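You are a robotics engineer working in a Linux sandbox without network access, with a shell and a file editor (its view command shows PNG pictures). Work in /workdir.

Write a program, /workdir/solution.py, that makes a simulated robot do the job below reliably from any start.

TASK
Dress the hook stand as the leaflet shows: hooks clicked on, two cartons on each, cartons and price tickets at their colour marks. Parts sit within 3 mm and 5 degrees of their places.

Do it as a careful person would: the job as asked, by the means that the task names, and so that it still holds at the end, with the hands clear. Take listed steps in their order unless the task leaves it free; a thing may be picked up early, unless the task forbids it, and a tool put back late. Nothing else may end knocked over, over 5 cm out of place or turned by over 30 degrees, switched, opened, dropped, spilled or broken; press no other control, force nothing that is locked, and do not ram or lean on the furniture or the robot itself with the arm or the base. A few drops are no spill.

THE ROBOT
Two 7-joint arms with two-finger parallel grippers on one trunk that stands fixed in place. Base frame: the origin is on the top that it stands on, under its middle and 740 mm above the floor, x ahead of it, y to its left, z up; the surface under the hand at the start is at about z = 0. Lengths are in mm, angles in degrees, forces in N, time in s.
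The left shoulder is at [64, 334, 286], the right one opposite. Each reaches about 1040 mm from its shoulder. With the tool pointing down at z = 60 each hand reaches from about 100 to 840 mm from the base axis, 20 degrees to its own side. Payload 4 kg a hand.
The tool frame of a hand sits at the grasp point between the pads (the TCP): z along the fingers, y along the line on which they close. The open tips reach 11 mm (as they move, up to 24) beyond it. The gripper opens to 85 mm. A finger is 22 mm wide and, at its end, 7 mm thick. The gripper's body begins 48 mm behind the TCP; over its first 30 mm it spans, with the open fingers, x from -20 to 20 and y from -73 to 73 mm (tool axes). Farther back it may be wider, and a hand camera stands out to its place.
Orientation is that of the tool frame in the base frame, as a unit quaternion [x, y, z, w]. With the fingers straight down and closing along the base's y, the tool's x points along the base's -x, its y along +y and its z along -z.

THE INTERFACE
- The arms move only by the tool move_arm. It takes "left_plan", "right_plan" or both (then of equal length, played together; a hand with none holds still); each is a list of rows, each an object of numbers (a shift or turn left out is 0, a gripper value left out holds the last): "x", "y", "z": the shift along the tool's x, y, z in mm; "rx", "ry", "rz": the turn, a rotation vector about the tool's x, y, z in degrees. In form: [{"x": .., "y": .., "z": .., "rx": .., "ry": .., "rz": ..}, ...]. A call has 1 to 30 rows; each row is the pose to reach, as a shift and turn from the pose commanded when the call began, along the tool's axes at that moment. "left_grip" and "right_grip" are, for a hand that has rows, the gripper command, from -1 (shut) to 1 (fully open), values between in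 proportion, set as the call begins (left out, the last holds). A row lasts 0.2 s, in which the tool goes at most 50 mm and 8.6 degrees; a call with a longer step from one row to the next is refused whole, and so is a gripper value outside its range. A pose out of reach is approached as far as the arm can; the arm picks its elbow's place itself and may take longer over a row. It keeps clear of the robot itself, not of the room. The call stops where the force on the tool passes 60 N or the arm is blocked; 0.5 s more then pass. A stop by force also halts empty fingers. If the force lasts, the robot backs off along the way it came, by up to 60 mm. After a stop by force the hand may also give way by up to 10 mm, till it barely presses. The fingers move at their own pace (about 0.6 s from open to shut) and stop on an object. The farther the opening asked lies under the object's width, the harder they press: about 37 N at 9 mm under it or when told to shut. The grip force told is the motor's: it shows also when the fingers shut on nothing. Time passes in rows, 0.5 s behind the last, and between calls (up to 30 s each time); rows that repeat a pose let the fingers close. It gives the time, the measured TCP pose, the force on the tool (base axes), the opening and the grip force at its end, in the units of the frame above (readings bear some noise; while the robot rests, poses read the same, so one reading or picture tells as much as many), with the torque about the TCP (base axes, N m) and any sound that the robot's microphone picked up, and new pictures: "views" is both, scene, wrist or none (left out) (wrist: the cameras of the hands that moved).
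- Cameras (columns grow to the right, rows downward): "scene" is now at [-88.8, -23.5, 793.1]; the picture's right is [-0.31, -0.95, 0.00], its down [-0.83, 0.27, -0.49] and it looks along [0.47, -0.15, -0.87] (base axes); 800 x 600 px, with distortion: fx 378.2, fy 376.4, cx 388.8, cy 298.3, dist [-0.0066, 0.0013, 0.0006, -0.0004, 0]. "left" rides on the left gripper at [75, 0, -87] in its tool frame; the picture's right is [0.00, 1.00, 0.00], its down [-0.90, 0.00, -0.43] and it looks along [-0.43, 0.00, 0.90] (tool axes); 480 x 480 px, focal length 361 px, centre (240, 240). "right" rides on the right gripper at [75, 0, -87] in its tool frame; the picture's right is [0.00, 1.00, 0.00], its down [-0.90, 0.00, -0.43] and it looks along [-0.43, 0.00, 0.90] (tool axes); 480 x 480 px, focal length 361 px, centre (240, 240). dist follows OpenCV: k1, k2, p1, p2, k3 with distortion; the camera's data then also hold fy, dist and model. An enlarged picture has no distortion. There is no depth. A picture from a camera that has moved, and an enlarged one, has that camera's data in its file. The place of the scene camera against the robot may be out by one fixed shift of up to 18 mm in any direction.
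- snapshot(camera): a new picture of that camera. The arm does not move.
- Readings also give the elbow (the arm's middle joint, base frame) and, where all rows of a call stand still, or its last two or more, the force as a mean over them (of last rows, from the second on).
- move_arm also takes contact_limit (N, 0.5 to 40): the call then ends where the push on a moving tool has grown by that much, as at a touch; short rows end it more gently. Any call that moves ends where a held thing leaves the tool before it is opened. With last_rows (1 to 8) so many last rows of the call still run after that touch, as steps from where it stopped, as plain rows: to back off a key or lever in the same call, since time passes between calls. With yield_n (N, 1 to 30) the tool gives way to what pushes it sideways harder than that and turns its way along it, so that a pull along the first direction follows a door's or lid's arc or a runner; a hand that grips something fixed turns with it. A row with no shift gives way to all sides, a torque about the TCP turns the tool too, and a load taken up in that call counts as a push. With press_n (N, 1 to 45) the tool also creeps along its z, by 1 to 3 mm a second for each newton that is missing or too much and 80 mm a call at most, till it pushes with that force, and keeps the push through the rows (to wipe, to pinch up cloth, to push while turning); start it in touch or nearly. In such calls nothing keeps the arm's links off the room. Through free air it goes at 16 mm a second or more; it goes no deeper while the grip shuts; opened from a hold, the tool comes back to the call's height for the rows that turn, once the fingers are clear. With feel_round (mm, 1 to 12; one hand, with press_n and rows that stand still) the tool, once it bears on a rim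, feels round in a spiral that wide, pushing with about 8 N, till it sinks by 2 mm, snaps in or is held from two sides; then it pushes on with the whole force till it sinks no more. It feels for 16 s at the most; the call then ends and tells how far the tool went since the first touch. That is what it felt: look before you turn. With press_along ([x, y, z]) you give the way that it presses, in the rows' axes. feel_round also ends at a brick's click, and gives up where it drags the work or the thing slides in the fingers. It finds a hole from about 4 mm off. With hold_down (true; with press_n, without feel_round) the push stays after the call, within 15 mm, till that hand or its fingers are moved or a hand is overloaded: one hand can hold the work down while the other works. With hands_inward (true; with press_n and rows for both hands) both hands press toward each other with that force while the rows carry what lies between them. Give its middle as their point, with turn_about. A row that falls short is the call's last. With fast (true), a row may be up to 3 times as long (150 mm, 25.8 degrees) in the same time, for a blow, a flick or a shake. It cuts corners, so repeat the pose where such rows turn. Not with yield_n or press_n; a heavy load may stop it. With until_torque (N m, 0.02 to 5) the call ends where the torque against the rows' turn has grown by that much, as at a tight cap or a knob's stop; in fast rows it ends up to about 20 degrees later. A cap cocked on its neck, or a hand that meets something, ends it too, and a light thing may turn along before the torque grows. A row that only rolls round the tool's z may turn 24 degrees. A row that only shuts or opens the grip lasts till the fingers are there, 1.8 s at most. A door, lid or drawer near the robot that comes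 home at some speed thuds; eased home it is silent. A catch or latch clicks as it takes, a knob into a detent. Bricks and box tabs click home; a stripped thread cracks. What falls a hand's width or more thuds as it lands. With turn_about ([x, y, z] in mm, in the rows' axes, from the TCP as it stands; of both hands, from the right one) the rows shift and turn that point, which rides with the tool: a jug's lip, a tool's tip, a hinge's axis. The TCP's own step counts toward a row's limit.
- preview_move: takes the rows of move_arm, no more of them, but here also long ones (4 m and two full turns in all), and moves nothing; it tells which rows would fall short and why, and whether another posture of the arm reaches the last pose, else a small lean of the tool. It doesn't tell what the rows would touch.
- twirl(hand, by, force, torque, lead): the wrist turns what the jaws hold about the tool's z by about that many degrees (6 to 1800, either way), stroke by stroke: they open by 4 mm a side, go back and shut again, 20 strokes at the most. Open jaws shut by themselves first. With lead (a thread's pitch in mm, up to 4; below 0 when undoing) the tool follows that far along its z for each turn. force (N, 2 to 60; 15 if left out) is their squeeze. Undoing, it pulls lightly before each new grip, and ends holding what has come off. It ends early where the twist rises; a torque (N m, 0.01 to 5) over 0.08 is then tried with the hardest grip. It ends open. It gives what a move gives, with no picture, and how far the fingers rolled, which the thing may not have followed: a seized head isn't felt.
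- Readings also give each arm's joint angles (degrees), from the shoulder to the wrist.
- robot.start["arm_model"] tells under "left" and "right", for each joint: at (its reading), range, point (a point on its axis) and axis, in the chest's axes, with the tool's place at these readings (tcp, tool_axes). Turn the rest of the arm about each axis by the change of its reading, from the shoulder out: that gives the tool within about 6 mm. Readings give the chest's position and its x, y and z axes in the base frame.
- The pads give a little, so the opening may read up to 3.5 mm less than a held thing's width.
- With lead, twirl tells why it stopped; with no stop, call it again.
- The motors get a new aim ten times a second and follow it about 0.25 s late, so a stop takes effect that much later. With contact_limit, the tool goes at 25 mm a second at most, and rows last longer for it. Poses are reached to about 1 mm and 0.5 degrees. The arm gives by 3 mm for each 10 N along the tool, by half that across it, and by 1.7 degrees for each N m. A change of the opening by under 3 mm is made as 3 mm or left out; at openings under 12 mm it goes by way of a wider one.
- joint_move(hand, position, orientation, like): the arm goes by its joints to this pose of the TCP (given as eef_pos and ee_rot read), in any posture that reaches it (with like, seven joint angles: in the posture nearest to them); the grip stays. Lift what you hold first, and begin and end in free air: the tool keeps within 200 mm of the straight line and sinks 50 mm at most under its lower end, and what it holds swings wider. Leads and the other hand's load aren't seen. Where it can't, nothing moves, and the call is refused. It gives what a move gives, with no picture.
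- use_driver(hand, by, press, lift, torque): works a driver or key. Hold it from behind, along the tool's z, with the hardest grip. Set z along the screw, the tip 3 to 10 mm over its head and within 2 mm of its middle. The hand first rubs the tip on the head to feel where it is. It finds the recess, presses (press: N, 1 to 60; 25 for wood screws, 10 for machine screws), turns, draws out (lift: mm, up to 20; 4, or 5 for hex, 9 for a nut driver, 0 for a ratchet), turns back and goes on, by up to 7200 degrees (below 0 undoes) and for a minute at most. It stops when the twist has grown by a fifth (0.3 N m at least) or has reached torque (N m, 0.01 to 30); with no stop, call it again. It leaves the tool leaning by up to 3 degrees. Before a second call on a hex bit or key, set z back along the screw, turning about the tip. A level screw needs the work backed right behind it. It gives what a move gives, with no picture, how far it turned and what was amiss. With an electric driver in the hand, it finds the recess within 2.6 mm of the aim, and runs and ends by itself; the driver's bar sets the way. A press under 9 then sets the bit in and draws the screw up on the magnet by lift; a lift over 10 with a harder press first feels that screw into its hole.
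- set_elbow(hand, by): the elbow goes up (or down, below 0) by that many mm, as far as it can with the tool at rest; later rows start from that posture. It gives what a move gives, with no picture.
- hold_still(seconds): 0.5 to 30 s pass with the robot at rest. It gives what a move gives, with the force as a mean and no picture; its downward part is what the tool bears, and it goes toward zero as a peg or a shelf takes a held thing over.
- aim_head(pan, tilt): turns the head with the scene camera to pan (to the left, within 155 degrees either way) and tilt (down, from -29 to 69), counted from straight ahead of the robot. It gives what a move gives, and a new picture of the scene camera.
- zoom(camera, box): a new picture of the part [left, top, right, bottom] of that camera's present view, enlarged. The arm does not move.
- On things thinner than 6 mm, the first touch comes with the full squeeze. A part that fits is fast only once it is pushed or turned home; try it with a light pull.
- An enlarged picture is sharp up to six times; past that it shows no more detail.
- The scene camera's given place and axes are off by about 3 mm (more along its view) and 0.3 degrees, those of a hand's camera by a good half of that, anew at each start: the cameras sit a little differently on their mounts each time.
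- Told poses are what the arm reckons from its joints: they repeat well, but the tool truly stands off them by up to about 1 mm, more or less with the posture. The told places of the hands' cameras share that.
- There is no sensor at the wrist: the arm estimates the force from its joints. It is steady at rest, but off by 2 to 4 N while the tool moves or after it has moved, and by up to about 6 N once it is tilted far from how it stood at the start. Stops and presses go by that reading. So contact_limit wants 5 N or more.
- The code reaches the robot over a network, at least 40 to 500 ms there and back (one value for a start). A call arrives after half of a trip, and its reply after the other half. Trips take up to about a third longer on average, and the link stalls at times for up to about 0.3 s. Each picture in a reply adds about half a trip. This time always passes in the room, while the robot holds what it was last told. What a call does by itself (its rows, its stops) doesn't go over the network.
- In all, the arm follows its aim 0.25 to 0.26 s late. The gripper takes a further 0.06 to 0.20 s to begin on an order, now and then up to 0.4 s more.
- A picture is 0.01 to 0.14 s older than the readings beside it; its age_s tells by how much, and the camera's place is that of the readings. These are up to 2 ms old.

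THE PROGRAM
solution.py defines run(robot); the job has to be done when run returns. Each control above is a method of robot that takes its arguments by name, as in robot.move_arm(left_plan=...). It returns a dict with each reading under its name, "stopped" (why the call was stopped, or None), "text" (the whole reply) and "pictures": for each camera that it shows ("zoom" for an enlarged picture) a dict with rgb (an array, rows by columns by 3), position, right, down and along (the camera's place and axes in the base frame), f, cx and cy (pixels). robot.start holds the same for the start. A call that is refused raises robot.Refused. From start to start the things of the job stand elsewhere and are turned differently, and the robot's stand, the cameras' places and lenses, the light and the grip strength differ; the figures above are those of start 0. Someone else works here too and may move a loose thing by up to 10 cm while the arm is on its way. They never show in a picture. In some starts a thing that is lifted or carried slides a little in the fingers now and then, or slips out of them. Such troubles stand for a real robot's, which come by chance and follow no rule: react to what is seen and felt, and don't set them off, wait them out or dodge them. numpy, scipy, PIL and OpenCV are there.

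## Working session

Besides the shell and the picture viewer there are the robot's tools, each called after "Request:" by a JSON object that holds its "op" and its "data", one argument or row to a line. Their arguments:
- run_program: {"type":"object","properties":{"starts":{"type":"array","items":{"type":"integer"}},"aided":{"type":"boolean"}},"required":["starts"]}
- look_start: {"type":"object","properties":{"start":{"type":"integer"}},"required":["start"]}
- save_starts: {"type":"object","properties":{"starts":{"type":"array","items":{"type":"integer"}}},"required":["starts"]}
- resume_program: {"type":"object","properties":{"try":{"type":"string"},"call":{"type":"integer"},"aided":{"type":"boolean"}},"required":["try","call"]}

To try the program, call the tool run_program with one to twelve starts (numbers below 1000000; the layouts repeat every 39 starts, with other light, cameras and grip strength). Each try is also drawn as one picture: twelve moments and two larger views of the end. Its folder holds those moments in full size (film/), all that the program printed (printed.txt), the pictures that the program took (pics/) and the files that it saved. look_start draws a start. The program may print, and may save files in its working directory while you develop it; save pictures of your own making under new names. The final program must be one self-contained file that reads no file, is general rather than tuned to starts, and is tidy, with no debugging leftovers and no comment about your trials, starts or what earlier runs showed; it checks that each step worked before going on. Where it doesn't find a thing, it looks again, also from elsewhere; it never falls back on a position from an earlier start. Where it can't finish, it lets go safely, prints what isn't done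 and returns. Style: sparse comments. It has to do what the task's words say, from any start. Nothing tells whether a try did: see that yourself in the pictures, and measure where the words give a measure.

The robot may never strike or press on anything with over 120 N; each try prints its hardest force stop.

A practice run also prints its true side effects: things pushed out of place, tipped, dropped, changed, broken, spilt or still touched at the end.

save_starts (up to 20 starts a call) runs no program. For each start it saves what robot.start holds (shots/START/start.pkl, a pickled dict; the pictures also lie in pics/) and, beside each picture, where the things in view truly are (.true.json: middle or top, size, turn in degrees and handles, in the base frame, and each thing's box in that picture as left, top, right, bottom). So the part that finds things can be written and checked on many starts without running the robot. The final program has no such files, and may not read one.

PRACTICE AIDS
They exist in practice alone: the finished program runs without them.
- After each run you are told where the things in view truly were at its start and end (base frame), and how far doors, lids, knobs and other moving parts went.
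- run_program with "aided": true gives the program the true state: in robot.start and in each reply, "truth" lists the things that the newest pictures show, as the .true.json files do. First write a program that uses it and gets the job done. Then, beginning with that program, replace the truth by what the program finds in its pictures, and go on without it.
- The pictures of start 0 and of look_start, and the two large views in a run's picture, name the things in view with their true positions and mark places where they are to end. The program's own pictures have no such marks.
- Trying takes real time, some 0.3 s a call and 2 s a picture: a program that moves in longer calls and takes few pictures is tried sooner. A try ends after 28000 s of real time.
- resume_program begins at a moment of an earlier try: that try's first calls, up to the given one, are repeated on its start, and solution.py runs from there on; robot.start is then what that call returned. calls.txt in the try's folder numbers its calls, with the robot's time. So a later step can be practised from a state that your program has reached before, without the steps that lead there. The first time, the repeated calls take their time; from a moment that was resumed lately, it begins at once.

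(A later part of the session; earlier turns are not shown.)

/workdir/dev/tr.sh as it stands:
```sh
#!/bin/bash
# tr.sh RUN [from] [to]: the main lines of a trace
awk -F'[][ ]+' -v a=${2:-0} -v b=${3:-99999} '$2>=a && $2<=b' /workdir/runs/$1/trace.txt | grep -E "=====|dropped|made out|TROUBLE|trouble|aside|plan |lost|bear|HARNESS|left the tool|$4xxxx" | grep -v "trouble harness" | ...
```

Request:
{"op": "run_program", "data": {
  "starts": [75,76,78,79,80,81,82,83,84,85,86,87]
}}

```text
start 75: the program ran to its end; ended at 580 s after 315 calls; force stops 0; side effects: none; picture: runs/040_start75/film.png
truly, at the start (base frame, mm): plaster carton middle [424.0, -590.0, 49.0], turned 56.0 degrees; plaster carton middle [235.0, 319.0, 49.0], turned -16.0 degrees; plaster ticket middle [140.0, 71.0, 27.0], turned 90.0 degrees; floss carton middle [372.0, 162.0, 49.0], turned -45.0 degrees; floss carton middle [283.0, -633.0, 49.0], turned -4.0 degrees; floss ticket middle [212.0, 71.0, 27.0], turned 90.0 degrees; bud carton middle [377.0, -685.0, 49.0], turned -128.0 degrees; bud carton middle [277.0, 252.0, 49.0], turned -14.0 degrees; bud ticket middle [104.0, 70.0, 27.0], turned 90.0 degrees; hair tie carton middle [365.0, 300.0, 49.0], turned -11.0 degrees; hair tie carton middle [290.0, -468.0, 49.0], turned 111.0 degrees; hair tie ticket middle [176.0, 71.0, 27.0], turned 90.0 degrees; loop hook middle [433.0, -463.0, 11.0], turned 108.0 degrees; loop hook middle [201.0, -466.0, 11.0], turned 86.0 degrees; loop hook middle [324.0, 85.0, 11.0], turned 102.0 degrees; hook stand middle [305.0, -200.0, 90.0], turned 90.0 degrees
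truly, at the end (base frame, mm): plaster carton middle [283.0, -329.0, 117.0], turned 90.0 degrees; plaster carton middle [310.0, -328.0, 119.0], turned -90.0 degrees; plaster ticket middle [373.0, -329.0, 31.0], turned 89.0 degrees; floss carton middle [283.0, -242.0, 117.0], turned -90.0 degrees; floss carton middle [311.0, -243.0, 119.0], turned 90.0 degrees; floss ticket middle [373.0, -243.0, 31.0], turned 90.0 degrees; bud carton middle [283.0, -157.0, 117.0], turned -90.0 degrees; bud carton middle [311.0, -157.0, 119.0], turned 90.0 degrees; bud ticket middle [373.0, -157.0, 31.0], turned 90.0 degrees; hair tie carton middle [310.0, -71.0, 119.0], turned 90.0 degrees; hair tie carton middle [282.0, -71.0, 116.0], turned 90.0 degrees; hair tie ticket middle [373.0, -71.0, 31.0], turned 90.0 degrees; loop hook middle [294.0, -157.0, 165.0], turned 90.0 degrees; loop hook middle [294.0, -70.0, 165.0], turned 91.0 degrees; loop hook middle [294.0, -243.0, 165.0], turned 90.0 degrees; loop hook middle [294.0, -329.0, 165.0], turned 89.0 degrees
The stand is dressed.
calls 315 clock 580.2 cpu 59

start 76: the program ran to its end; ended at 1083 s after 537 calls; force stops 0; side effects: none; picture: runs/040_start76/film.png
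truly, at the start (base frame, mm): plaster carton middle [517.0, -528.0, 49.0], turned 93.0 degrees; plaster carton middle [335.0, 298.0, 49.0], turned 132.0 degrees; plaster ticket middle [153.0, -99.0, 27.0], turned 77.0 degrees; floss carton middle [511.0, 62.0, 49.0], turned 64.0 degrees; floss ticket middle [223.0, -115.0, 27.0], turned 77.0 degrees; bud carton middle [413.0, -653.0, 49.0], turned 141.0 degrees; bud carton middle [272.0, 116.0, 49.0], turned 35.0 degrees; bud ticket middle [118.0, -91.0, 27.0], turned 77.0 degrees; hair tie carton middle [328.0, 196.0, 49.0], turned 133.0 degrees; hair tie carton middle [230.0, -570.0, 49.0], turned 77.0 degrees; hair tie ticket middle [188.0, -107.0, 27.0], turned 77.0 degrees; loop hook middle [434.0, -563.0, 11.0], turned 103.0 degrees; loop hook middle [420.0, -487.0, 11.0], turned 73.0 degrees; loop hook middle [247.0, -504.0, 11.0], turned 88.0 degrees; loop hook middle [361.0, 46.0, 11.0], turned 91.0 degrees; hook stand middle [355.0, -250.0, 90.0], turned 90.0 degrees
truly, at the end (base frame, mm): plaster carton middle [361.0, -379.0, 119.0], turned 90.0 degrees; plaster carton middle [333.0, -380.0, 116.0], turned -90.0 degrees; plaster ticket middle [423.0, -379.0, 31.0], turned 89.0 degrees; floss carton middle [332.0, -294.0, 116.0], turned -90.0 degrees; floss carton middle [361.0, -293.0, 119.0], turned -90.0 degrees; floss ticket middle [423.0, -293.0, 31.0], turned -91.0 degrees; bud carton middle [361.0, -206.0, 119.0], turned -90.0 degrees; bud carton middle [333.0, -207.0, 117.0], turned -90.0 degrees; bud ticket middle [424.0, -207.0, 31.0], turned 90.0 degrees; hair tie carton middle [334.0, -120.0, 117.0], turned -90.0 degrees; hair tie carton middle [359.0, -120.0, 119.0], turned 90.0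 degrees; hair tie ticket middle [423.0, -121.0, 31.0], turned 90.0 degrees; loop hook middle [344.0, -293.0, 165.0], turned 90.0 degrees; loop hook middle [344.0, -378.0, 165.0], turned 91.0 degrees; loop hook middle [344.0, -207.0, 165.0], turned 90.0 degrees; loop hook middle [344.0, -121.0, 165.0], turned 90.0 degrees
The stand is dressed.
calls 537 clock 1082.7 cpu 119

start 78: the program ran to its end; ended at 555 s after 282 calls; force stops 0; side effects: none; picture: runs/040_start78/film.png
truly, at the start (base frame, mm): plaster carton middle [433.0, -698.0, 49.0], turned -33.0 degrees; plaster carton middle [294.0, 147.0, 49.0], turned -141.0 degrees; plaster ticket middle [165.0, -24.0, 27.0], turned 69.0 degrees; floss carton middle [437.0, -3.0, 49.0], turned 138.0 degrees; floss carton middle [390.0, -616.0, 49.0], turned -67.0 degrees; floss ticket middle [232.0, -50.0, 27.0], turned 69.0 degrees; bud carton middle [355.0, -726.0, 49.0], turned 159.0 degrees; bud carton middle [355.0, 81.0, 49.0], turned -159.0 degrees; bud ticket middle [132.0, -11.0, 27.0], turned 69.0 degrees; hair tie carton middle [313.0, 249.0, 49.0], turned 47.0 degrees; hair tie carton middle [284.0, -619.0, 49.0], turned 81.0 degrees; hair tie ticket middle [199.0, -37.0, 27.0], turned 69.0 degrees; loop hook middle [413.0, -535.0, 11.0], turned 90.0 degrees; loop hook middle [245.0, -539.0, 11.0], turned 75.0 degrees; loop hook middle [365.0, -65.0, 11.0], turned 97.0 degrees; hook stand middle [305.0, -300.0, 90.0], turned 90.0 degrees
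truly, at the end (base frame, mm): plaster carton middle [310.0, -429.0, 119.0], turned 90.0 degrees; plaster carton middle [281.0, -430.0, 116.0], turned 90.0 degrees; plaster ticket middle [373.0, -429.0, 31.0], turned 90.0 degrees; floss carton middle [281.0, -344.0, 116.0], turned 90.0 degrees; floss carton middle [309.0, -343.0, 119.0], turned -90.0 degrees; floss ticket middle [373.0, -343.0, 31.0], turned -90.0 degrees; bud carton middle [310.0, -257.0, 119.0], turned 90.0 degrees; bud carton middle [282.0, -257.0, 116.0], turned 90.0 degrees; bud ticket middle [373.0, -257.0, 31.0], turned 89.0 degrees; hair tie carton middle [282.0, -171.0, 116.0], turned -90.0 degrees; hair tie carton middle [311.0, -171.0, 119.0], turned 90.0 degrees; hair tie ticket middle [373.0, -171.0, 31.0], turned 90.0 degrees; loop hook middle [294.0, -257.0, 165.0], turned 90.0 degrees; loop hook middle [294.0, -171.0, 165.0], turned 90.0 degrees; loop hook middle [294.0, -343.0, 165.0], turned 89.0 degrees; loop hook middle [294.0, -429.0, 165.0], turned 90.0 degrees
The stand is dressed.
calls 282 clock 554.5 cpu 43

start 79: the program ran to its end; ended at 553 s after 286 calls; force stops 0; side effects: none; picture: runs/040_start79/film.png
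truly, at the start (base frame, mm): plaster carton middle [443.0, -644.0, 49.0], turned 20.0 degrees; plaster carton middle [185.0, 126.0, 49.0], turned 160.0 degrees; plaster ticket middle [157.0, -9.0, 27.0], turned 67.0 degrees; floss carton middle [415.0, -7.0, 49.0], turned 24.0 degrees; floss carton middle [407.0, -868.0, 49.0], turned 126.0 degrees; floss ticket middle [223.0, -38.0, 27.0], turned 67.0 degrees; bud carton middle [417.0, -786.0, 49.0], turned -171.0 degrees; bud carton middle [360.0, 67.0, 49.0], turned -19.0 degrees; bud ticket middle [124.0, 5.0, 27.0], turned 67.0 degrees; hair tie carton middle [310.0, 186.0, 49.0], turned -90.0 degrees; hair tie carton middle [240.0, -755.0, 49.0], turned 90.0 degrees; hair tie ticket middle [190.0, -24.0, 27.0], turned 67.0 degrees; loop hook middle [413.0, -572.0, 11.0], turned 104.0 degrees; loop hook middle [247.0, -550.0, 11.0], turned 103.0 degrees; loop hook middle [252.0, -617.0, 11.0], turned 98.0 degrees; loop hook middle [328.0, -70.0, 11.0], turned 86.0 degrees
truly, at the end (base frame, mm): plaster carton middle [282.0, -429.0, 116.0], turned 90.0 degrees; plaster carton middle [311.0, -429.0, 119.0], turned 90.0 degrees; plaster ticket middle [373.0, -429.0, 31.0], turned 91.0 degrees; floss carton middle [310.0, -343.0, 119.0], turned -90.0 degrees; floss carton middle [282.0, -343.0, 116.0], turned -90.0 degrees; floss ticket middle [373.0, -343.0, 31.0], turned -89.0 degrees; bud carton middle [283.0, -257.0, 116.0], turned 90.0 degrees; bud carton middle [310.0, -257.0, 119.0], turned -90.0 degrees; bud ticket middle [373.0, -257.0, 31.0], turned 91.0 degrees; hair tie carton middle [311.0, -171.0, 119.0], turned -90.0 degrees; hair tie carton middle [283.0, -172.0, 117.0], turned 90.0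 degrees; hair tie ticket middle [373.0, -171.0, 31.0], turned 90.0 degrees; loop hook middle [294.0, -342.0, 165.0], turned 91.0 degrees; loop hook middle [294.0, -171.0, 165.0], turned 90.0 degrees; loop hook middle [294.0, -258.0, 165.0], turned 89.0 degrees; hook stand middle [305.0, -300.0, 90.0], turned 90.0 degrees
The stand is dressed.
calls 286 clock 552.6 cpu 39

start 80: the program ran to its end; ended at 649 s after 362 calls; force stops 0; side effects: none; picture: runs/040_start80/film.png
truly, at the start (base frame, mm): plaster carton middle [330.0, -603.0, 49.0], turned -37.0 degrees; plaster carton middle [234.0, 208.0, 49.0], turned -98.0 degrees; plaster ticket middle [3.0, -121.0, 27.0], turned 86.0 degrees; floss carton middle [348.0, 49.0, 49.0], turned 144.0 degrees; floss carton middle [244.0, -648.0, 49.0], turned 8.0 degrees; floss ticket middle [75.0, -127.0, 27.0], turned 86.0 degrees; bud carton middle [332.0, -772.0, 49.0], turned -91.0 degrees; bud carton middle [308.0, 107.0, 49.0], turned -13.0 degrees; bud ticket middle [-33.0, -118.0, 27.0], turned 86.0 degrees; hair tie carton middle [313.0, 296.0, 49.0], turned 173.0 degrees; hair tie carton middle [274.0, -535.0, 49.0], turned 15.0 degrees; hair tie ticket middle [39.0, -124.0, 27.0], turned 86.0 degrees; loop hook middle [384.0, -532.0, 11.0], turned 102.0 degrees; loop hook middle [142.0, -595.0, 11.0], turned 88.0 degrees; loop hook middle [256.0, -15.0, 11.0], turned 89.0 degrees; hook stand middle [255.0, -250.0, 90.0], turned 90.0 degrees
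truly, at the end (base frame, mm): plaster carton middle [260.0, -379.0, 119.0], turned -90.0 degrees; plaster carton middle [233.0, -379.0, 117.0], turned -90.0 degrees; plaster ticket middle [323.0, -379.0, 31.0], turned -91.0 degrees; floss carton middle [259.0, -293.0, 119.0], turned 90.0 degrees; floss carton middle [232.0, -293.0, 116.0], turned 90.0 degrees; floss ticket middle [323.0, -293.0, 31.0], turned -91.0 degrees; bud carton middle [261.0, -206.0, 119.0], turned -90.0 degrees; bud carton middle [231.0, -207.0, 116.0], turned -90.0 degrees; bud ticket middle [323.0, -207.0, 31.0], turned -90.0 degrees; hair tie carton middle [260.0, -121.0, 119.0], turned -90.0 degrees; hair tie carton middle [232.0, -121.0, 116.0], turned 90.0 degrees; hair tie ticket middle [323.0, -121.0, 31.0], turned -90.0 degrees; loop hook middle [244.0, -379.0, 165.0], turned 90.0 degrees; loop hook middle [244.0, -122.0, 165.0], turned 89.0 degrees; loop hook middle [244.0, -293.0, 165.0], turned 90.0 degrees; loop hook middle [244.0, -206.0, 165.0], turned 91.0 degrees
The stand is dressed.
calls 362 clock 649.3 cpu 53

start 81: the program ran to its end; ended at 849 s after 420 calls; force stops 0; side effects: none; picture: runs/040_start81/film.png
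truly, at the start (base frame, mm): plaster carton middle [429.0, -609.0, 49.0], turned 21.0 degrees; plaster carton middle [237.0, 52.0, 49.0], turned -66.0 degrees; plaster ticket middle [153.0, -140.0, 27.0], turned 77.0 degrees; floss carton middle [481.0, 64.0, 49.0], turned -101.0 degrees; floss carton middle [293.0, -656.0, 49.0], turned -164.0 degrees; floss ticket middle [223.0, -156.0, 27.0], turned 77.0 degrees; bud carton middle [417.0, -731.0, 49.0], turned 11.0 degrees; bud carton middle [299.0, 73.0, 49.0], turned 110.0 degrees; bud ticket middle [118.0, -131.0, 27.0], turned 77.0 degrees; hair tie carton middle [457.0, 181.0, 49.0], turned -19.0 degrees; hair tie carton middle [351.0, -578.0, 49.0], turned 91.0 degrees; hair tie ticket middle [188.0, -148.0, 27.0], turned 77.0 degrees; loop hook middle [466.0, -547.0, 11.0], turned 104.0 degrees; loop hook middle [273.0, -548.0, 11.0], turned 73.0 degrees; loop hook middle [372.0, -37.0, 11.0], turned 61.0 degrees; hook stand leaflet middle [76.0, -743.0, 133.0], turned 92.0 degrees
truly, at the end (base frame, mm): plaster carton middle [359.0, -428.0, 119.0], turned 90.0 degrees; plaster carton middle [331.0, -428.0, 116.0], turned -90.0 degrees; plaster ticket middle [423.0, -429.0, 31.0], turned 90.0 degrees; floss carton middle [331.0, -343.0, 116.0], turned 90.0 degrees; floss carton middle [360.0, -343.0, 119.0], turned -90.0 degrees; floss ticket middle [423.0, -343.0, 31.0], turned -91.0 degrees; bud carton middle [359.0, -257.0, 119.0], turned -90.0 degrees; bud carton middle [332.0, -256.0, 116.0], turned 90.0 degrees; bud ticket middle [423.0, -257.0, 31.0], turned 90.0 degrees; hair tie carton middle [332.0, -171.0, 116.0], turned 90.0 degrees; hair tie carton middle [360.0, -171.0, 119.0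], turned 90.0 degrees; hair tie ticket middle [423.0, -171.0, 31.0], turned -90.0 degrees; loop hook middle [344.0, -258.0, 165.0], turned 89.0 degrees; loop hook middle [344.0, -343.0, 165.0], turned 90.0 degrees; loop hook middle [344.0, -171.0, 165.0], turned 90.0 degrees; loop hook middle [344.0, -429.0, 165.0], turned 91.0 degrees
The stand is dressed.
calls 420 clock 849.2 cpu 121

start 82: the program ran to its end; ended at 797 s after 418 calls; force stops 0; side effects: none; picture: runs/040_start82/film.png
truly, at the start (base frame, mm): plaster carton middle [319.0, -649.0, 49.0], turned 146.0 degrees; plaster carton middle [197.0, 223.0, 49.0], turned 122.0 degrees; plaster ticket middle [-6.0, -115.0, 27.0], turned 71.0 degrees; floss carton middle [307.0, 90.0, 49.0], turned 104.0 degrees; floss carton middle [200.0, -774.0, 49.0], turned -134.0 degrees; floss ticket middle [62.0, -138.0, 27.0], turned 71.0 degrees; bud carton middle [308.0, -789.0, 49.0], turned 139.0 degrees; bud carton middle [141.0, 15.0, 49.0], turned 19.0 degrees; bud ticket middle [-40.0, -103.0, 27.0], turned 71.0 degrees; hair tie carton middle [274.0, 267.0, 49.0], turned 40.0 degrees; hair tie carton middle [211.0, -575.0, 49.0], turned -148.0 degrees; hair tie ticket middle [28.0, -126.0, 27.0], turned 71.0 degrees; loop hook middle [334.0, -531.0, 11.0], turned 73.0 degrees; loop hook middle [94.0, -519.0, 11.0], turned 81.0 degrees; loop hook middle [36.0, -602.0, 11.0], turned 113.0 degrees; loop hook middle [274.0, 1.0, 11.0], turned 93.0 degrees
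truly, at the end (base frame, mm): plaster carton middle [211.0, -379.0, 119.0], turned 90.0 degrees; plaster carton middle [182.0, -379.0, 116.0], turned 90.0 degrees; plaster ticket middle [273.0, -378.0, 31.0], turned -90.0 degrees; floss carton middle [210.0, -293.0, 119.0], turned 90.0 degrees; floss carton middle [183.0, -294.0, 117.0], turned -90.0 degrees; floss ticket middle [273.0, -292.0, 31.0], turned -89.0 degrees; bud carton middle [182.0, -207.0, 116.0], turned 90.0 degrees; bud carton middle [211.0, -208.0, 119.0], turned -90.0 degrees; bud ticket middle [273.0, -207.0, 31.0], turned -90.0 degrees; hair tie carton middle [184.0, -121.0, 117.0], turned 90.0 degrees; hair tie carton middle [211.0, -120.0, 119.0], turned -90.0 degrees; hair tie ticket middle [273.0, -121.0, 31.0], turned -91.0 degrees; loop hook middle [194.0, -379.0, 165.0], turned 90.0 degrees; loop hook middle [194.0, -207.0, 165.0], turned 89.0 degrees; loop hook middle [194.0, -120.0, 165.0], turned 91.0 degrees; loop hook middle [194.0, -293.0, 165.0], turned 90.0 degrees
The stand is dressed.
calls 418 clock 797.1 cpu 60

start 83: the program ran to its end; ended at 625 s after 323 calls; force stops 0; side effects: none; picture: runs/040_start83/film.png
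truly, at the start (base frame, mm): plaster carton middle [385.0, -636.0, 49.0], turned -117.0 degrees; plaster carton middle [272.0, 233.0, 49.0], turned -46.0 degrees; plaster ticket middle [103.0, -150.0, 27.0], turned 110.0 degrees; floss carton middle [416.0, 53.0, 49.0], turned -39.0 degrees; floss carton middle [377.0, -711.0, 49.0], turned 58.0 degrees; floss ticket middle [171.0, -125.0, 27.0], turned 110.0 degrees; bud carton middle [264.0, 69.0, 49.0], turned -40.0 degrees; bud ticket middle [69.0, -162.0, 27.0], turned 110.0 degrees; hair tie carton middle [400.0, 194.0, 49.0], turned 67.0 degrees; hair tie ticket middle [137.0, -137.0, 27.0], turned 110.0 degrees; loop hook middle [406.0, -540.0, 11.0], turned 79.0 degrees; loop hook middle [329.0, -35.0, 11.0], turned 115.0 degrees; hook stand middle [305.0, -300.0, 90.0], turned 90.0 degrees
truly, at the end (base frame, mm): plaster carton middle [311.0, -429.0, 119.0], turned -90.0 degrees; plaster carton middle [282.0, -430.0, 116.0], turned 90.0 degrees; plaster ticket middle [373.0, -430.0, 31.0], turned 89.0 degrees; floss carton middle [282.0, -343.0, 116.0], turned -90.0 degrees; floss carton middle [311.0, -343.0, 119.0], turned 90.0 degrees; floss ticket middle [373.0, -344.0, 31.0], turned 89.0 degrees; bud carton middle [311.0, -257.0, 119.0], turned -90.0 degrees; bud carton middle [282.0, -257.0, 116.0], turned -90.0 degrees; bud ticket middle [373.0, -257.0, 31.0], turned 90.0 degrees; hair tie carton middle [283.0, -171.0, 117.0], turned -90.0 degrees; hair tie carton middle [310.0, -171.0, 119.0], turned -91.0 degrees; hair tie ticket middle [373.0, -172.0, 31.0], turned 90.0 degrees; loop hook middle [294.0, -257.0, 165.0], turned 90.0 degrees; loop hook middle [294.0, -342.0, 165.0],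 turned 91.0 degrees; loop hook middle [294.0, -170.0, 165.0], turned 91.0 degrees; hook stand middle [305.0, -300.0, 90.0], turned 90.0 degrees
The stand is dressed.
calls 323 clock 624.4 cpu 49

start 84: the program ran to its end; ended at 533 s after 282 calls; force stops 0; side effects: none; picture: runs/040_start84/film.png
truly, at the start (base frame, mm): plaster carton middle [449.0, -650.0, 49.0], turned 71.0 degrees; plaster carton middle [412.0, 239.0, 49.0], turned 111.0 degrees; plaster ticket middle [139.0, -13.0, 27.0], turned 100.0 degrees; floss carton middle [392.0, 23.0, 49.0], turned 101.0 degrees; floss carton middle [336.0, -720.0, 49.0], turned -75.0 degrees; floss ticket middle [210.0, -1.0, 27.0], turned 100.0 degrees; bud carton middle [400.0, 105.0, 49.0], turned 110.0 degrees; bud ticket middle [103.0, -19.0, 27.0], turned 100.0 degrees; hair tie carton middle [502.0, 157.0, 49.0], turned 33.0 degrees; hair tie carton middle [284.0, -567.0, 49.0], turned -92.0 degrees; hair tie ticket middle [174.0, -7.0, 27.0], turned 100.0 degrees; loop hook middle [455.0, -516.0, 11.0], turned 79.0 degrees; loop hook middle [316.0, -498.0, 11.0], turned 91.0 degrees; loop hook middle [488.0, -7.0, 11.0], turned 90.0 degrees; hook stand middle [355.0, -250.0, 90.0], turned 90.0 degrees
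truly, at the end (base frame, mm): plaster carton middle [332.0, -379.0, 116.0], turned 90.0 degrees; plaster carton middle [360.0, -379.0, 119.0], turned -90.0 degrees; plaster ticket middle [423.0, -380.0, 31.0], turned 89.0 degrees; floss carton middle [360.0, -293.0, 119.0], turned -90.0 degrees; floss carton middle [332.0, -293.0, 116.0], turned -90.0 degrees; floss ticket middle [423.0, -293.0, 31.0], turned 91.0 degrees; bud carton middle [333.0, -207.0, 117.0], turned 90.0 degrees; bud carton middle [360.0, -207.0, 119.0], turned 90.0 degrees; bud ticket middle [423.0, -207.0, 31.0], turned 89.0 degrees; hair tie carton middle [361.0, -121.0, 119.0], turned 90.0 degrees; hair tie carton middle [333.0, -121.0, 117.0], turned -90.0 degrees; hair tie ticket middle [423.0, -122.0, 31.0], turned 90.0 degrees; loop hook middle [344.0, -293.0, 165.0], turned 91.0 degrees; loop hook middle [344.0, -121.0, 165.0], turned 90.0 degrees; loop hook middle [344.0, -379.0, 165.0], turned 90.0 degrees; loop hook middle [344.0, -207.0, 165.0], turned 89.0 degrees
The stand is dressed.
calls 282 clock 532.8 cpu 41

start 85: the program ran to its end; ended at 727 s after 376 calls; force stops 0; side effects: none; picture: runs/040_start85/film.png
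truly, at the start (base frame, mm): plaster carton middle [420.0, -636.0, 49.0], turned 163.0 degrees; plaster carton middle [239.0, 128.0, 49.0], turned -178.0 degrees; plaster ticket middle [126.0, -2.0, 27.0], turned 125.0 degrees; floss carton middle [468.0, 0.0, 49.0], turned -77.0 degrees; floss ticket middle [186.0, 39.0, 27.0], turned 125.0 degrees; bud carton middle [286.0, -787.0, 49.0], turned 23.0 degrees; bud carton middle [430.0, 140.0, 49.0], turned -122.0 degrees; bud ticket middle [97.0, -23.0, 27.0], turned 125.0 degrees; hair tie carton middle [496.0, 92.0, 49.0], turned 61.0 degrees; hair tie carton middle [319.0, -647.0, 49.0], turned 93.0 degrees; hair tie ticket middle [156.0, 18.0, 27.0], turned 125.0 degrees; loop hook middle [479.0, -532.0, 11.0], turned 87.0 degrees; loop hook middle [316.0, -475.0, 11.0], turned 90.0 degrees; loop hook middle [230.0, -537.0, 11.0], turned 85.0 degrees; loop hook middle [349.0, -1.0, 11.0], turned 97.0 degrees; hook stand middle [355.0, -250.0, 90.0], turned 90.0 degrees
truly, at the end (base frame, mm): plaster carton middle [361.0, -379.0, 119.0], turned 89.0 degrees; plaster carton middle [332.0, -379.0, 116.0], turned 90.0 degrees; plaster ticket middle [423.0, -378.0, 31.0], turned 91.0 degrees; floss carton middle [332.0, -293.0, 117.0], turned 90.0 degrees; floss carton middle [360.0, -293.0, 119.0], turned -90.0 degrees; floss ticket middle [423.0, -293.0, 31.0], turned 90.0 degrees; bud carton middle [332.0, -207.0, 116.0], turned 90.0 degrees; bud carton middle [361.0, -207.0, 119.0], turned 90.0 degrees; bud ticket middle [423.0, -207.0, 31.0], turned 90.0 degrees; hair tie carton middle [361.0, -121.0, 119.0], turned -90.0 degrees; hair tie carton middle [332.0, -120.0, 116.0], turned 90.0 degrees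; hair tie ticket middle [423.0, -120.0, 31.0], turned 91.0 degrees; loop hook middle [344.0, -293.0, 165.0], turned 91.0 degrees; loop hook middle [344.0, -120.0, 165.0], turned 91.0 degrees; loop hook middle [344.0, -379.0, 165.0], turned 89.0 degrees; loop hook middle [344.0, -207.0, 165.0], turned 90.0 degrees
The stand is dressed.
calls 376 clock 726.9 cpu 84

start 86: the program ran to its end; ended at 535 s after 274 calls; force stops 0; side effects: none; picture: runs/040_start86/film.png
truly, at the start (base frame, mm): plaster carton middle [473.0, -616.0, 49.0], turned -144.0 degrees; plaster carton middle [481.0, 203.0, 49.0], turned 9.0 degrees; plaster ticket middle [160.0, 14.0, 27.0], turned 92.0 degrees; floss carton middle [456.0, 3.0, 49.0], turned 62.0 degrees; floss carton middle [321.0, -729.0, 49.0], turned -175.0 degrees; floss ticket middle [232.0, 17.0, 27.0], turned 92.0 degrees; bud carton middle [354.0, -640.0, 49.0], turned 5.0 degrees; bud carton middle [471.0, 109.0, 49.0], turned 43.0 degrees; bud ticket middle [124.0, 13.0, 27.0], turned 92.0 degrees; hair tie carton middle [392.0, 186.0, 49.0], turned -59.0 degrees; hair tie carton middle [354.0, -588.0, 49.0], turned -1.0 degrees; hair tie ticket middle [196.0, 16.0, 27.0], turned 92.0 degrees; loop hook middle [473.0, -505.0, 11.0], turned 80.0 degrees; loop hook middle [247.0, -510.0, 11.0], turned 108.0 degrees; loop hook middle [259.0, -572.0, 11.0], turned 91.0 degrees; loop hook middle [362.0, 21.0, 11.0], turned 74.0 degrees
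truly, at the end (base frame, mm): plaster carton middle [333.0, -379.0, 117.0], turned -90.0 degrees; plaster carton middle [360.0, -378.0, 119.0], turned 90.0 degrees; plaster ticket middle [423.0, -379.0, 31.0], turned 91.0 degrees; floss carton middle [360.0, -293.0, 119.0], turned -90.0 degrees; floss carton middle [332.0, -293.0, 116.0], turned -90.0 degrees; floss ticket middle [423.0, -292.0, 31.0], turned 91.0 degrees; bud carton middle [332.0, -207.0, 116.0], turned 90.0 degrees; bud carton middle [360.0, -208.0, 119.0], turned -90.0 degrees; bud ticket middle [423.0, -207.0, 31.0], turned 90.0 degrees; hair tie carton middle [360.0, -121.0, 119.0], turned 90.0 degrees; hair tie carton middle [332.0, -121.0, 116.0], turned -90.0 degrees; hair tie ticket middle [423.0, -121.0, 31.0], turned 91.0 degrees; loop hook middle [344.0, -379.0, 165.0], turned 90.0 degrees; loop hook middle [344.0, -207.0, 165.0], turned 90.0 degrees; loop hook middle [344.0, -121.0, 165.0], turned 91.0 degrees; loop hook middle [344.0, -292.0, 165.0], turned 91.0 degrees
The stand is dressed.
calls 274 clock 534.6 cpu 53

start 87: the program ran to its end; ended at 767 s after 379 calls; force stops 0; side effects: none; picture: runs/040_start87/film.png
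truly, at the start (base frame, mm): plaster carton middle [436.0, -630.0, 49.0], turned 145.0 degrees; plaster carton middle [272.0, 130.0, 49.0], turned -62.0 degrees; plaster ticket middle [131.0, -10.0, 27.0], turned 64.0 degrees; floss carton middle [464.0, 113.0, 49.0], turned 54.0 degrees; floss carton middle [308.0, -693.0, 49.0], turned 57.0 degrees; floss ticket middle [196.0, -41.0, 27.0], turned 64.0 degrees; bud carton middle [417.0, -758.0, 49.0], turned 55.0 degrees; bud carton middle [363.0, 123.0, 49.0], turned -94.0 degrees; bud ticket middle [98.0, 6.0, 27.0], turned 64.0 degrees; hair tie carton middle [455.0, 217.0, 49.0], turned 57.0 degrees; hair tie carton middle [332.0, -625.0, 49.0], turned 157.0 degrees; hair tie ticket middle [163.0, -25.0, 27.0], turned 64.0 degrees; loop hook middle [489.0, -498.0, 11.0], turned 99.0 degrees; loop hook middle [263.0, -495.0, 11.0], turned 118.0 degrees; loop hook middle [395.0, 25.0, 11.0], turned 104.0 degrees; hook stand middle [355.0, -250.0, 90.0], turned 90.0 degrees
truly, at the end (base frame, mm): plaster carton middle [333.0, -378.0, 117.0], turned 90.0 degrees; plaster carton middle [361.0, -378.0, 119.0], turned -90.0 degrees; plaster ticket middle [423.0, -379.0, 31.0], turned 90.0 degrees; floss carton middle [332.0, -294.0, 116.0], turned -90.0 degrees; floss carton middle [360.0, -293.0, 119.0], turned 90.0 degrees; floss ticket middle [423.0, -293.0, 31.0], turned 89.0 degrees; bud carton middle [332.0, -207.0, 116.0], turned 90.0 degrees; bud carton middle [361.0, -207.0, 119.0], turned -90.0 degrees; bud ticket middle [423.0, -207.0, 31.0], turned 89.0 degrees; hair tie carton middle [360.0, -121.0, 119.0], turned -90.0 degrees; hair tie carton middle [332.0, -121.0, 116.0], turned 90.0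 degrees; hair tie ticket middle [423.0, -121.0, 31.0], turned 89.0 degrees; loop hook middle [344.0, -293.0, 165.0], turned 90.0 degrees; loop hook middle [344.0, -121.0, 165.0], turned 90.0 degrees; loop hook middle [344.0, -379.0, 165.0], turned 90.0 degrees; loop hook middle [344.0, -207.0, 165.0], turned 90.0 degrees
The stand is dressed.
calls 379 clock 767.0 cpu 64
```

```bash
cd /workdir && for s in 75 76 80 81 82 83 85 87; do echo "--- $s"; dev/tr.sh 040_start$s | grep -v "=====\|plan fit" | cut -c1-150 | head -40; done
```

```text
--- 75
[ 27   70.1]   lost yellow [194.5, 72.8, 8.0, 41.3, -0.1, 0.0] [ 0.33 46.    0.3 ]
[ 27   70.1]   made out 176 yellow [175.7, 70.5, 7.8, 0.5, 0.0, 0.1]
[ 82  165.4] plan shift metal [160.5, -463.7, 0.6, -3.8, 5.1, -0.0] 2.0 [-90.0, 20.0, 180.0] (36.3, 2) [189.2, -740.0, 0.6, 0.1, 5.0, -0.0]
[183  336.7] plan shift red [233.8, 317.7, -0.8, 74.3, 0.3, 0.1] 2.0 [0.0, 0.0, 180.0] (76, 2) [300.0, 140.0, 0.0, 0.1, 0.0, 0.0]
--- 76
[ 29   75.0]   ! the held thing left the tool []
[ 29   75.0] TROUBLE the held thing left the tool
[ 31   77.6] dropped [320.  46.   0.]
[ 41   98.4]   made out 284 metal [283.9, 6.2, 28.4, 70.7, 12.5, -179.7]
[ 78  166.4] plan shift metal [208.1, -502.5, 0.8, -0.8, 4.5, -0.0] 2.0 [90.0, -8.0, 180.0] (36.3, 2) [229.2, -780.1, 0.6, 0.1, 5.0, -0.0]
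[112  228.6] plan shift metal [283.9, 6.2, 28.4, 70.7, 12.5, -179.7] -9.1 [-0.0, 12.0, 0.0] (52, 2) [115.6, 88.6, 28.9, 25.1, 13.0, 180.0]
[125  253.1] plan shift metal [117.0, 89.2, 29.1, 24.9, 13.4, 180.0] -12.5 [180.0, 40.0, -0.0] (52, 2) [386.4, 52.3, 7.2, -49.9, -90.0, 0.0]
[145  293.1] plan shift metal [386.4, 52.3, 7.2, -49.9, -90.0, 0.0] 2.0 [-180.0, -41.0, -180.0] (42, 2) [360.2, 83.5, 0.6, -49.9, 5.0, 0.0]
[290  573.6]   ! the held thing left the tool ['heard: thud']
[290  573.6] trouble the held thing left the tool
[291  575.4] dropped [ 428. -316.    0.]
[306  598.4]   made out 372 blue [460.2, -381.1, 9.7, 175.9, -89.4, 25.8]
[306  598.4] plan shift blue [460.2, -381.1, 9.7, 175.9, -89.4, 25.8] 1.4 [-180.0, -48.0, -180.0] (76, 2) [340.0, -660.0, 0.0, 0.1, 0.0, 0.0]
[349  689.4] trouble the part has slid
[354  697.1] trouble the part has slid
[414  831.0] TROUBLE there is no room for the hand
[425  850.2]   ! the held thing left the tool ['heard: thud']
[425  850.2] trouble the held thing left the tool
[426  852.0] dropped [ 409. -124.    0.]
[440  875.2]   made out 176 yellow [406.0, -145.0, 20.5, -175.7, -80.1, 138.4]
[440  875.2] plan shift yellow [406.0, -145.0, 20.5, -175.7, -80.1, 138.4] -18.5 [180.0, 40.0, -0.0] (60, 4) [397.2, 52.0, 1.5, -25.0, -90.0, 0.0]
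[450  904.5] TROUBLE there is no room to set the part down
[465  935.9]   made out 176 yellow [223.9, 63.4, 1.4, -172.5, -89.3, 157.3]
[465  935.9] plan shift yellow [223.9, 63.4, 1.4, -172.5, -89.3, 157.3] -13.5 [180.0, 75.0, -0.0] (72, 2) [201.0, 60.0, 1.5, -180.0, -90.0, 0.0]
[476  961.2] TROUBLE the part can't be made out in the hand
[479  964.6] aside there is no room to set the part down
[497 1005.9]   made out 176 yellow [209.2, 59.6, 0.3, 177.2, -85.8, 2.7]
[507 1032.8] TROUBLE the part can't be fitted as it is held
--- 80
[ 87  162.0] plan shift metal [122.4, -522.0, 0.5, 26.8, 5.1, 0.2] 2.0 [-90.0, 16.0, 180.0] (36.3, 2) [149.2, -780.1, 0.6, 0.1, 5.0, 0.0]
--- 81
[ 85  179.8] plan drag metal [93.0, -485.2, 0.9, -6.2, 5.5, 0.2] -43.9 [19.4, 39.9, 177.2] (6.0, 2) [107.8, -430.2, 0.9, -6.2, 5.5, 0.2]
[ 88  193.8]   bear [-1.1, 0.5, 0.7, -0.4, -0.1, -0.2] [0.5 0.5 1. ]
[108  229.8]   made out 284 metal [95.3, -473.3, 15.7, -13.6, 3.8, -90.1]
[108  229.8] plan drag metal [95.3, -473.3, 15.7, -13.6, 3.8, -90.1] -45.6 [42.0, -9.8, -99.7] (6.0, 2) [95.2, -448.3, 15.7, -13.6, 3.8, -90.1]
[111  246.0]   bear [-0.3, 0.4, 0.0, -0.2, 0.0, 0.3] [0.5 0.4 1.2]
[132  282.8]   made out 284 metal [98.4, -451.0, 16.7, -13.9, 1.7, -95.2]
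[132  282.8] plan shift metal [98.4, -451.0, 16.7, -13.9, 1.7, -95.2] -9.6 [36.0, 0.0, -90.0] (50, 2) [73.1, 156.4, 15.5, -49.9, 4.0, -90.0]
[150  318.1] plan shift metal [73.1, 156.4, 15.5, -49.9, 4.0, -90.0] -6.9 [90.0, -52.0, 180.0] (36.3, 4) [100.1, 109.2, 0.6, 90.1, 5.0, 0.0]
[321  660.3] plan shift green [222.9, -154.3, 7.7, 167.3, 0.1, 0.0] 2.0 [-90.0, 8.0, 180.0] (25, 2) [300.0, 20.0, 0.0, 0.1, 0.0, 0.0]
[363  743.3]   ! the held thing left the tool []
[363  743.3] trouble the held thing left the tool
[365  748.1] dropped [ 423. -255.    0.]
[385  784.6] plan shift yellow [188.4, -145.9, 7.3, 166.9, 0.1, -0.3] 2.0 [-90.0, 8.0, 180.0] (25, 2) [300.0, 20.0, 0.0, 25.1, 0.0, 0.0]
--- 82
[248  477.0] plan shift blue [141.9, 14.5, -1.2, 108.8, 0.1, 0.0] 2.0 [90.0, 0.0, 180.0] (44, 2) [180.0, 60.0, 0.0, 0.1, 0.0, 0.0]
[354  678.6] plan shift blue [-39.2, -103.3, 7.2, 161.2, 0.1, -0.3] -2.4 [90.0, -4.0, 180.0] (25, 2) [180.0, 60.0, 0.0, 0.1, 0.0, 0.0]
--- 83
[244  476.3] plan shift green [171.2, -123.5, 7.7, 20.2, 0.0, -0.0] 2.0 [90.0, 8.0, 180.0] (25, 2) [180.0, 60.0, 0.0, -0.1, 0.0, 0.0]
[288  562.6] plan shift yellow [136.6, -136.5, 7.4, 20.0, 0.3, -0.1] 1.6 [90.0, 16.0, 180.0] (25, 2) [180.0, 60.0, 0.0, -0.0, 0.0, 0.0]
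--- 85
[ 76  142.6] plan shift metal [274.3, -475.0, -0.2, 0.1, 5.3, 0.0] 2.0 [-90.0, 16.0, 180.0] (36.3, 2) [349.2, -539.9, 0.6, -0.2, 5.0, -0.0]
[ 85  161.0]   ! the held thing left the tool ['heard: thud']
[ 85  161.0] TROUBLE the held thing left the tool
[ 86  162.6] dropped [ 351. -539.    0.]
[ 94  176.9]   made out 284 metal [370.5, -460.2, 28.1, -68.1, 12.6, 179.1]
[ 94  176.9] plan shift metal [370.5, -460.2, 28.1, -68.1, 12.6, 179.1] -20.8 [180.0, 40.0, -0.0] (52, 2) [429.1, -535.8, 7.2, 24.8, -90.0, 0.0]
[104  213.0] TROUBLE there is no room to set the part down
[116  232.9] plan shift metal [396.3, -549.2, 29.2, 24.2, 13.3, 179.9] -13.7 [180.0, 40.0, -0.0] (42, 2) [429.1, -535.8, 7.2, 24.8, -90.0, 0.0]
[132  261.9]   lost metal [429.1, -535.8, 7.2, 24.8, -90.0, 0.0] [ 0.2  64.    0.73]
[142  281.4]   made out 284 metal [428.8, -533.4, 6.8, -136.8, -89.9, 162.7]
[142  281.4] plan shift metal [428.8, -533.4, 6.8, -136.8, -89.9, 162.7] 2.0 [-180.0, -41.0, -180.0] (42, 2) [392.1, -552.9, 0.6, 24.8, 5.0, 0.0]
[256  494.5] plan shift green [198.8, -630.8, -1.0, 80.0, 0.2, -0.3] 2.0 [-90.0, 0.0, 180.0] (44, 2) [260.0, -700.0, 0.0, -0.2, 0.0, 0.0]
[305  591.2] trouble the part has slid
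--- 87
[ 88  181.0] trouble the hook caught on the rail
[168  346.8] trouble the part has slid
[212  433.3]   ! the held thing left the tool ['heard: thud']
[212  433.3] trouble the held thing left the tool
[213  435.1] dropped [429.  30.   0.]
[228  462.3]   made out 372 yellow [518.6, 45.8, 9.9, -93.9, -89.1, -30.7]
[228  462.3] plan shift yellow [518.6, 45.8, 9.9, -93.9, -89.1, -30.7] -8.0 [-180.0, -88.0, 180.0] (76, 2) [385.0, 59.9, 11.0, -0.2, -90.0, 0.0]
[241  494.7] plan shift yellow [385.0, 59.9, 11.0, -0.2, -90.0, 0.0] 2.0 [-180.0, -48.0, -180.0] (76, 2) [340.0, 60.0, 0.0, -0.2, 0.0, 0.0]
[295  599.0] trouble the ticket caught on its slot
[304  614.8] plan shift green [195.0, -40.1, 8.0, 153.9, -0.3, -0.4] 2.0 [-90.0, 0.0, 180.0] (25, 2) [260.0, 100.0, 0.0, -0.1, 0.0, 0.0]
[308  623.9] TROUBLE the part is not as it seemed
[317  639.7]   made out 176 green [194.2, -40.6, 6.1, -25.6, -0.1, 0.2]
[317  639.7] plan shift green [194.2, -40.6, 6.1, -25.6, -0.1, 0.2] 2.0 [-180.0, -4.0, -180.0] (72, 2) [300.0, 60.0, 0.0, -0.1, 0.0, 0.0]
```

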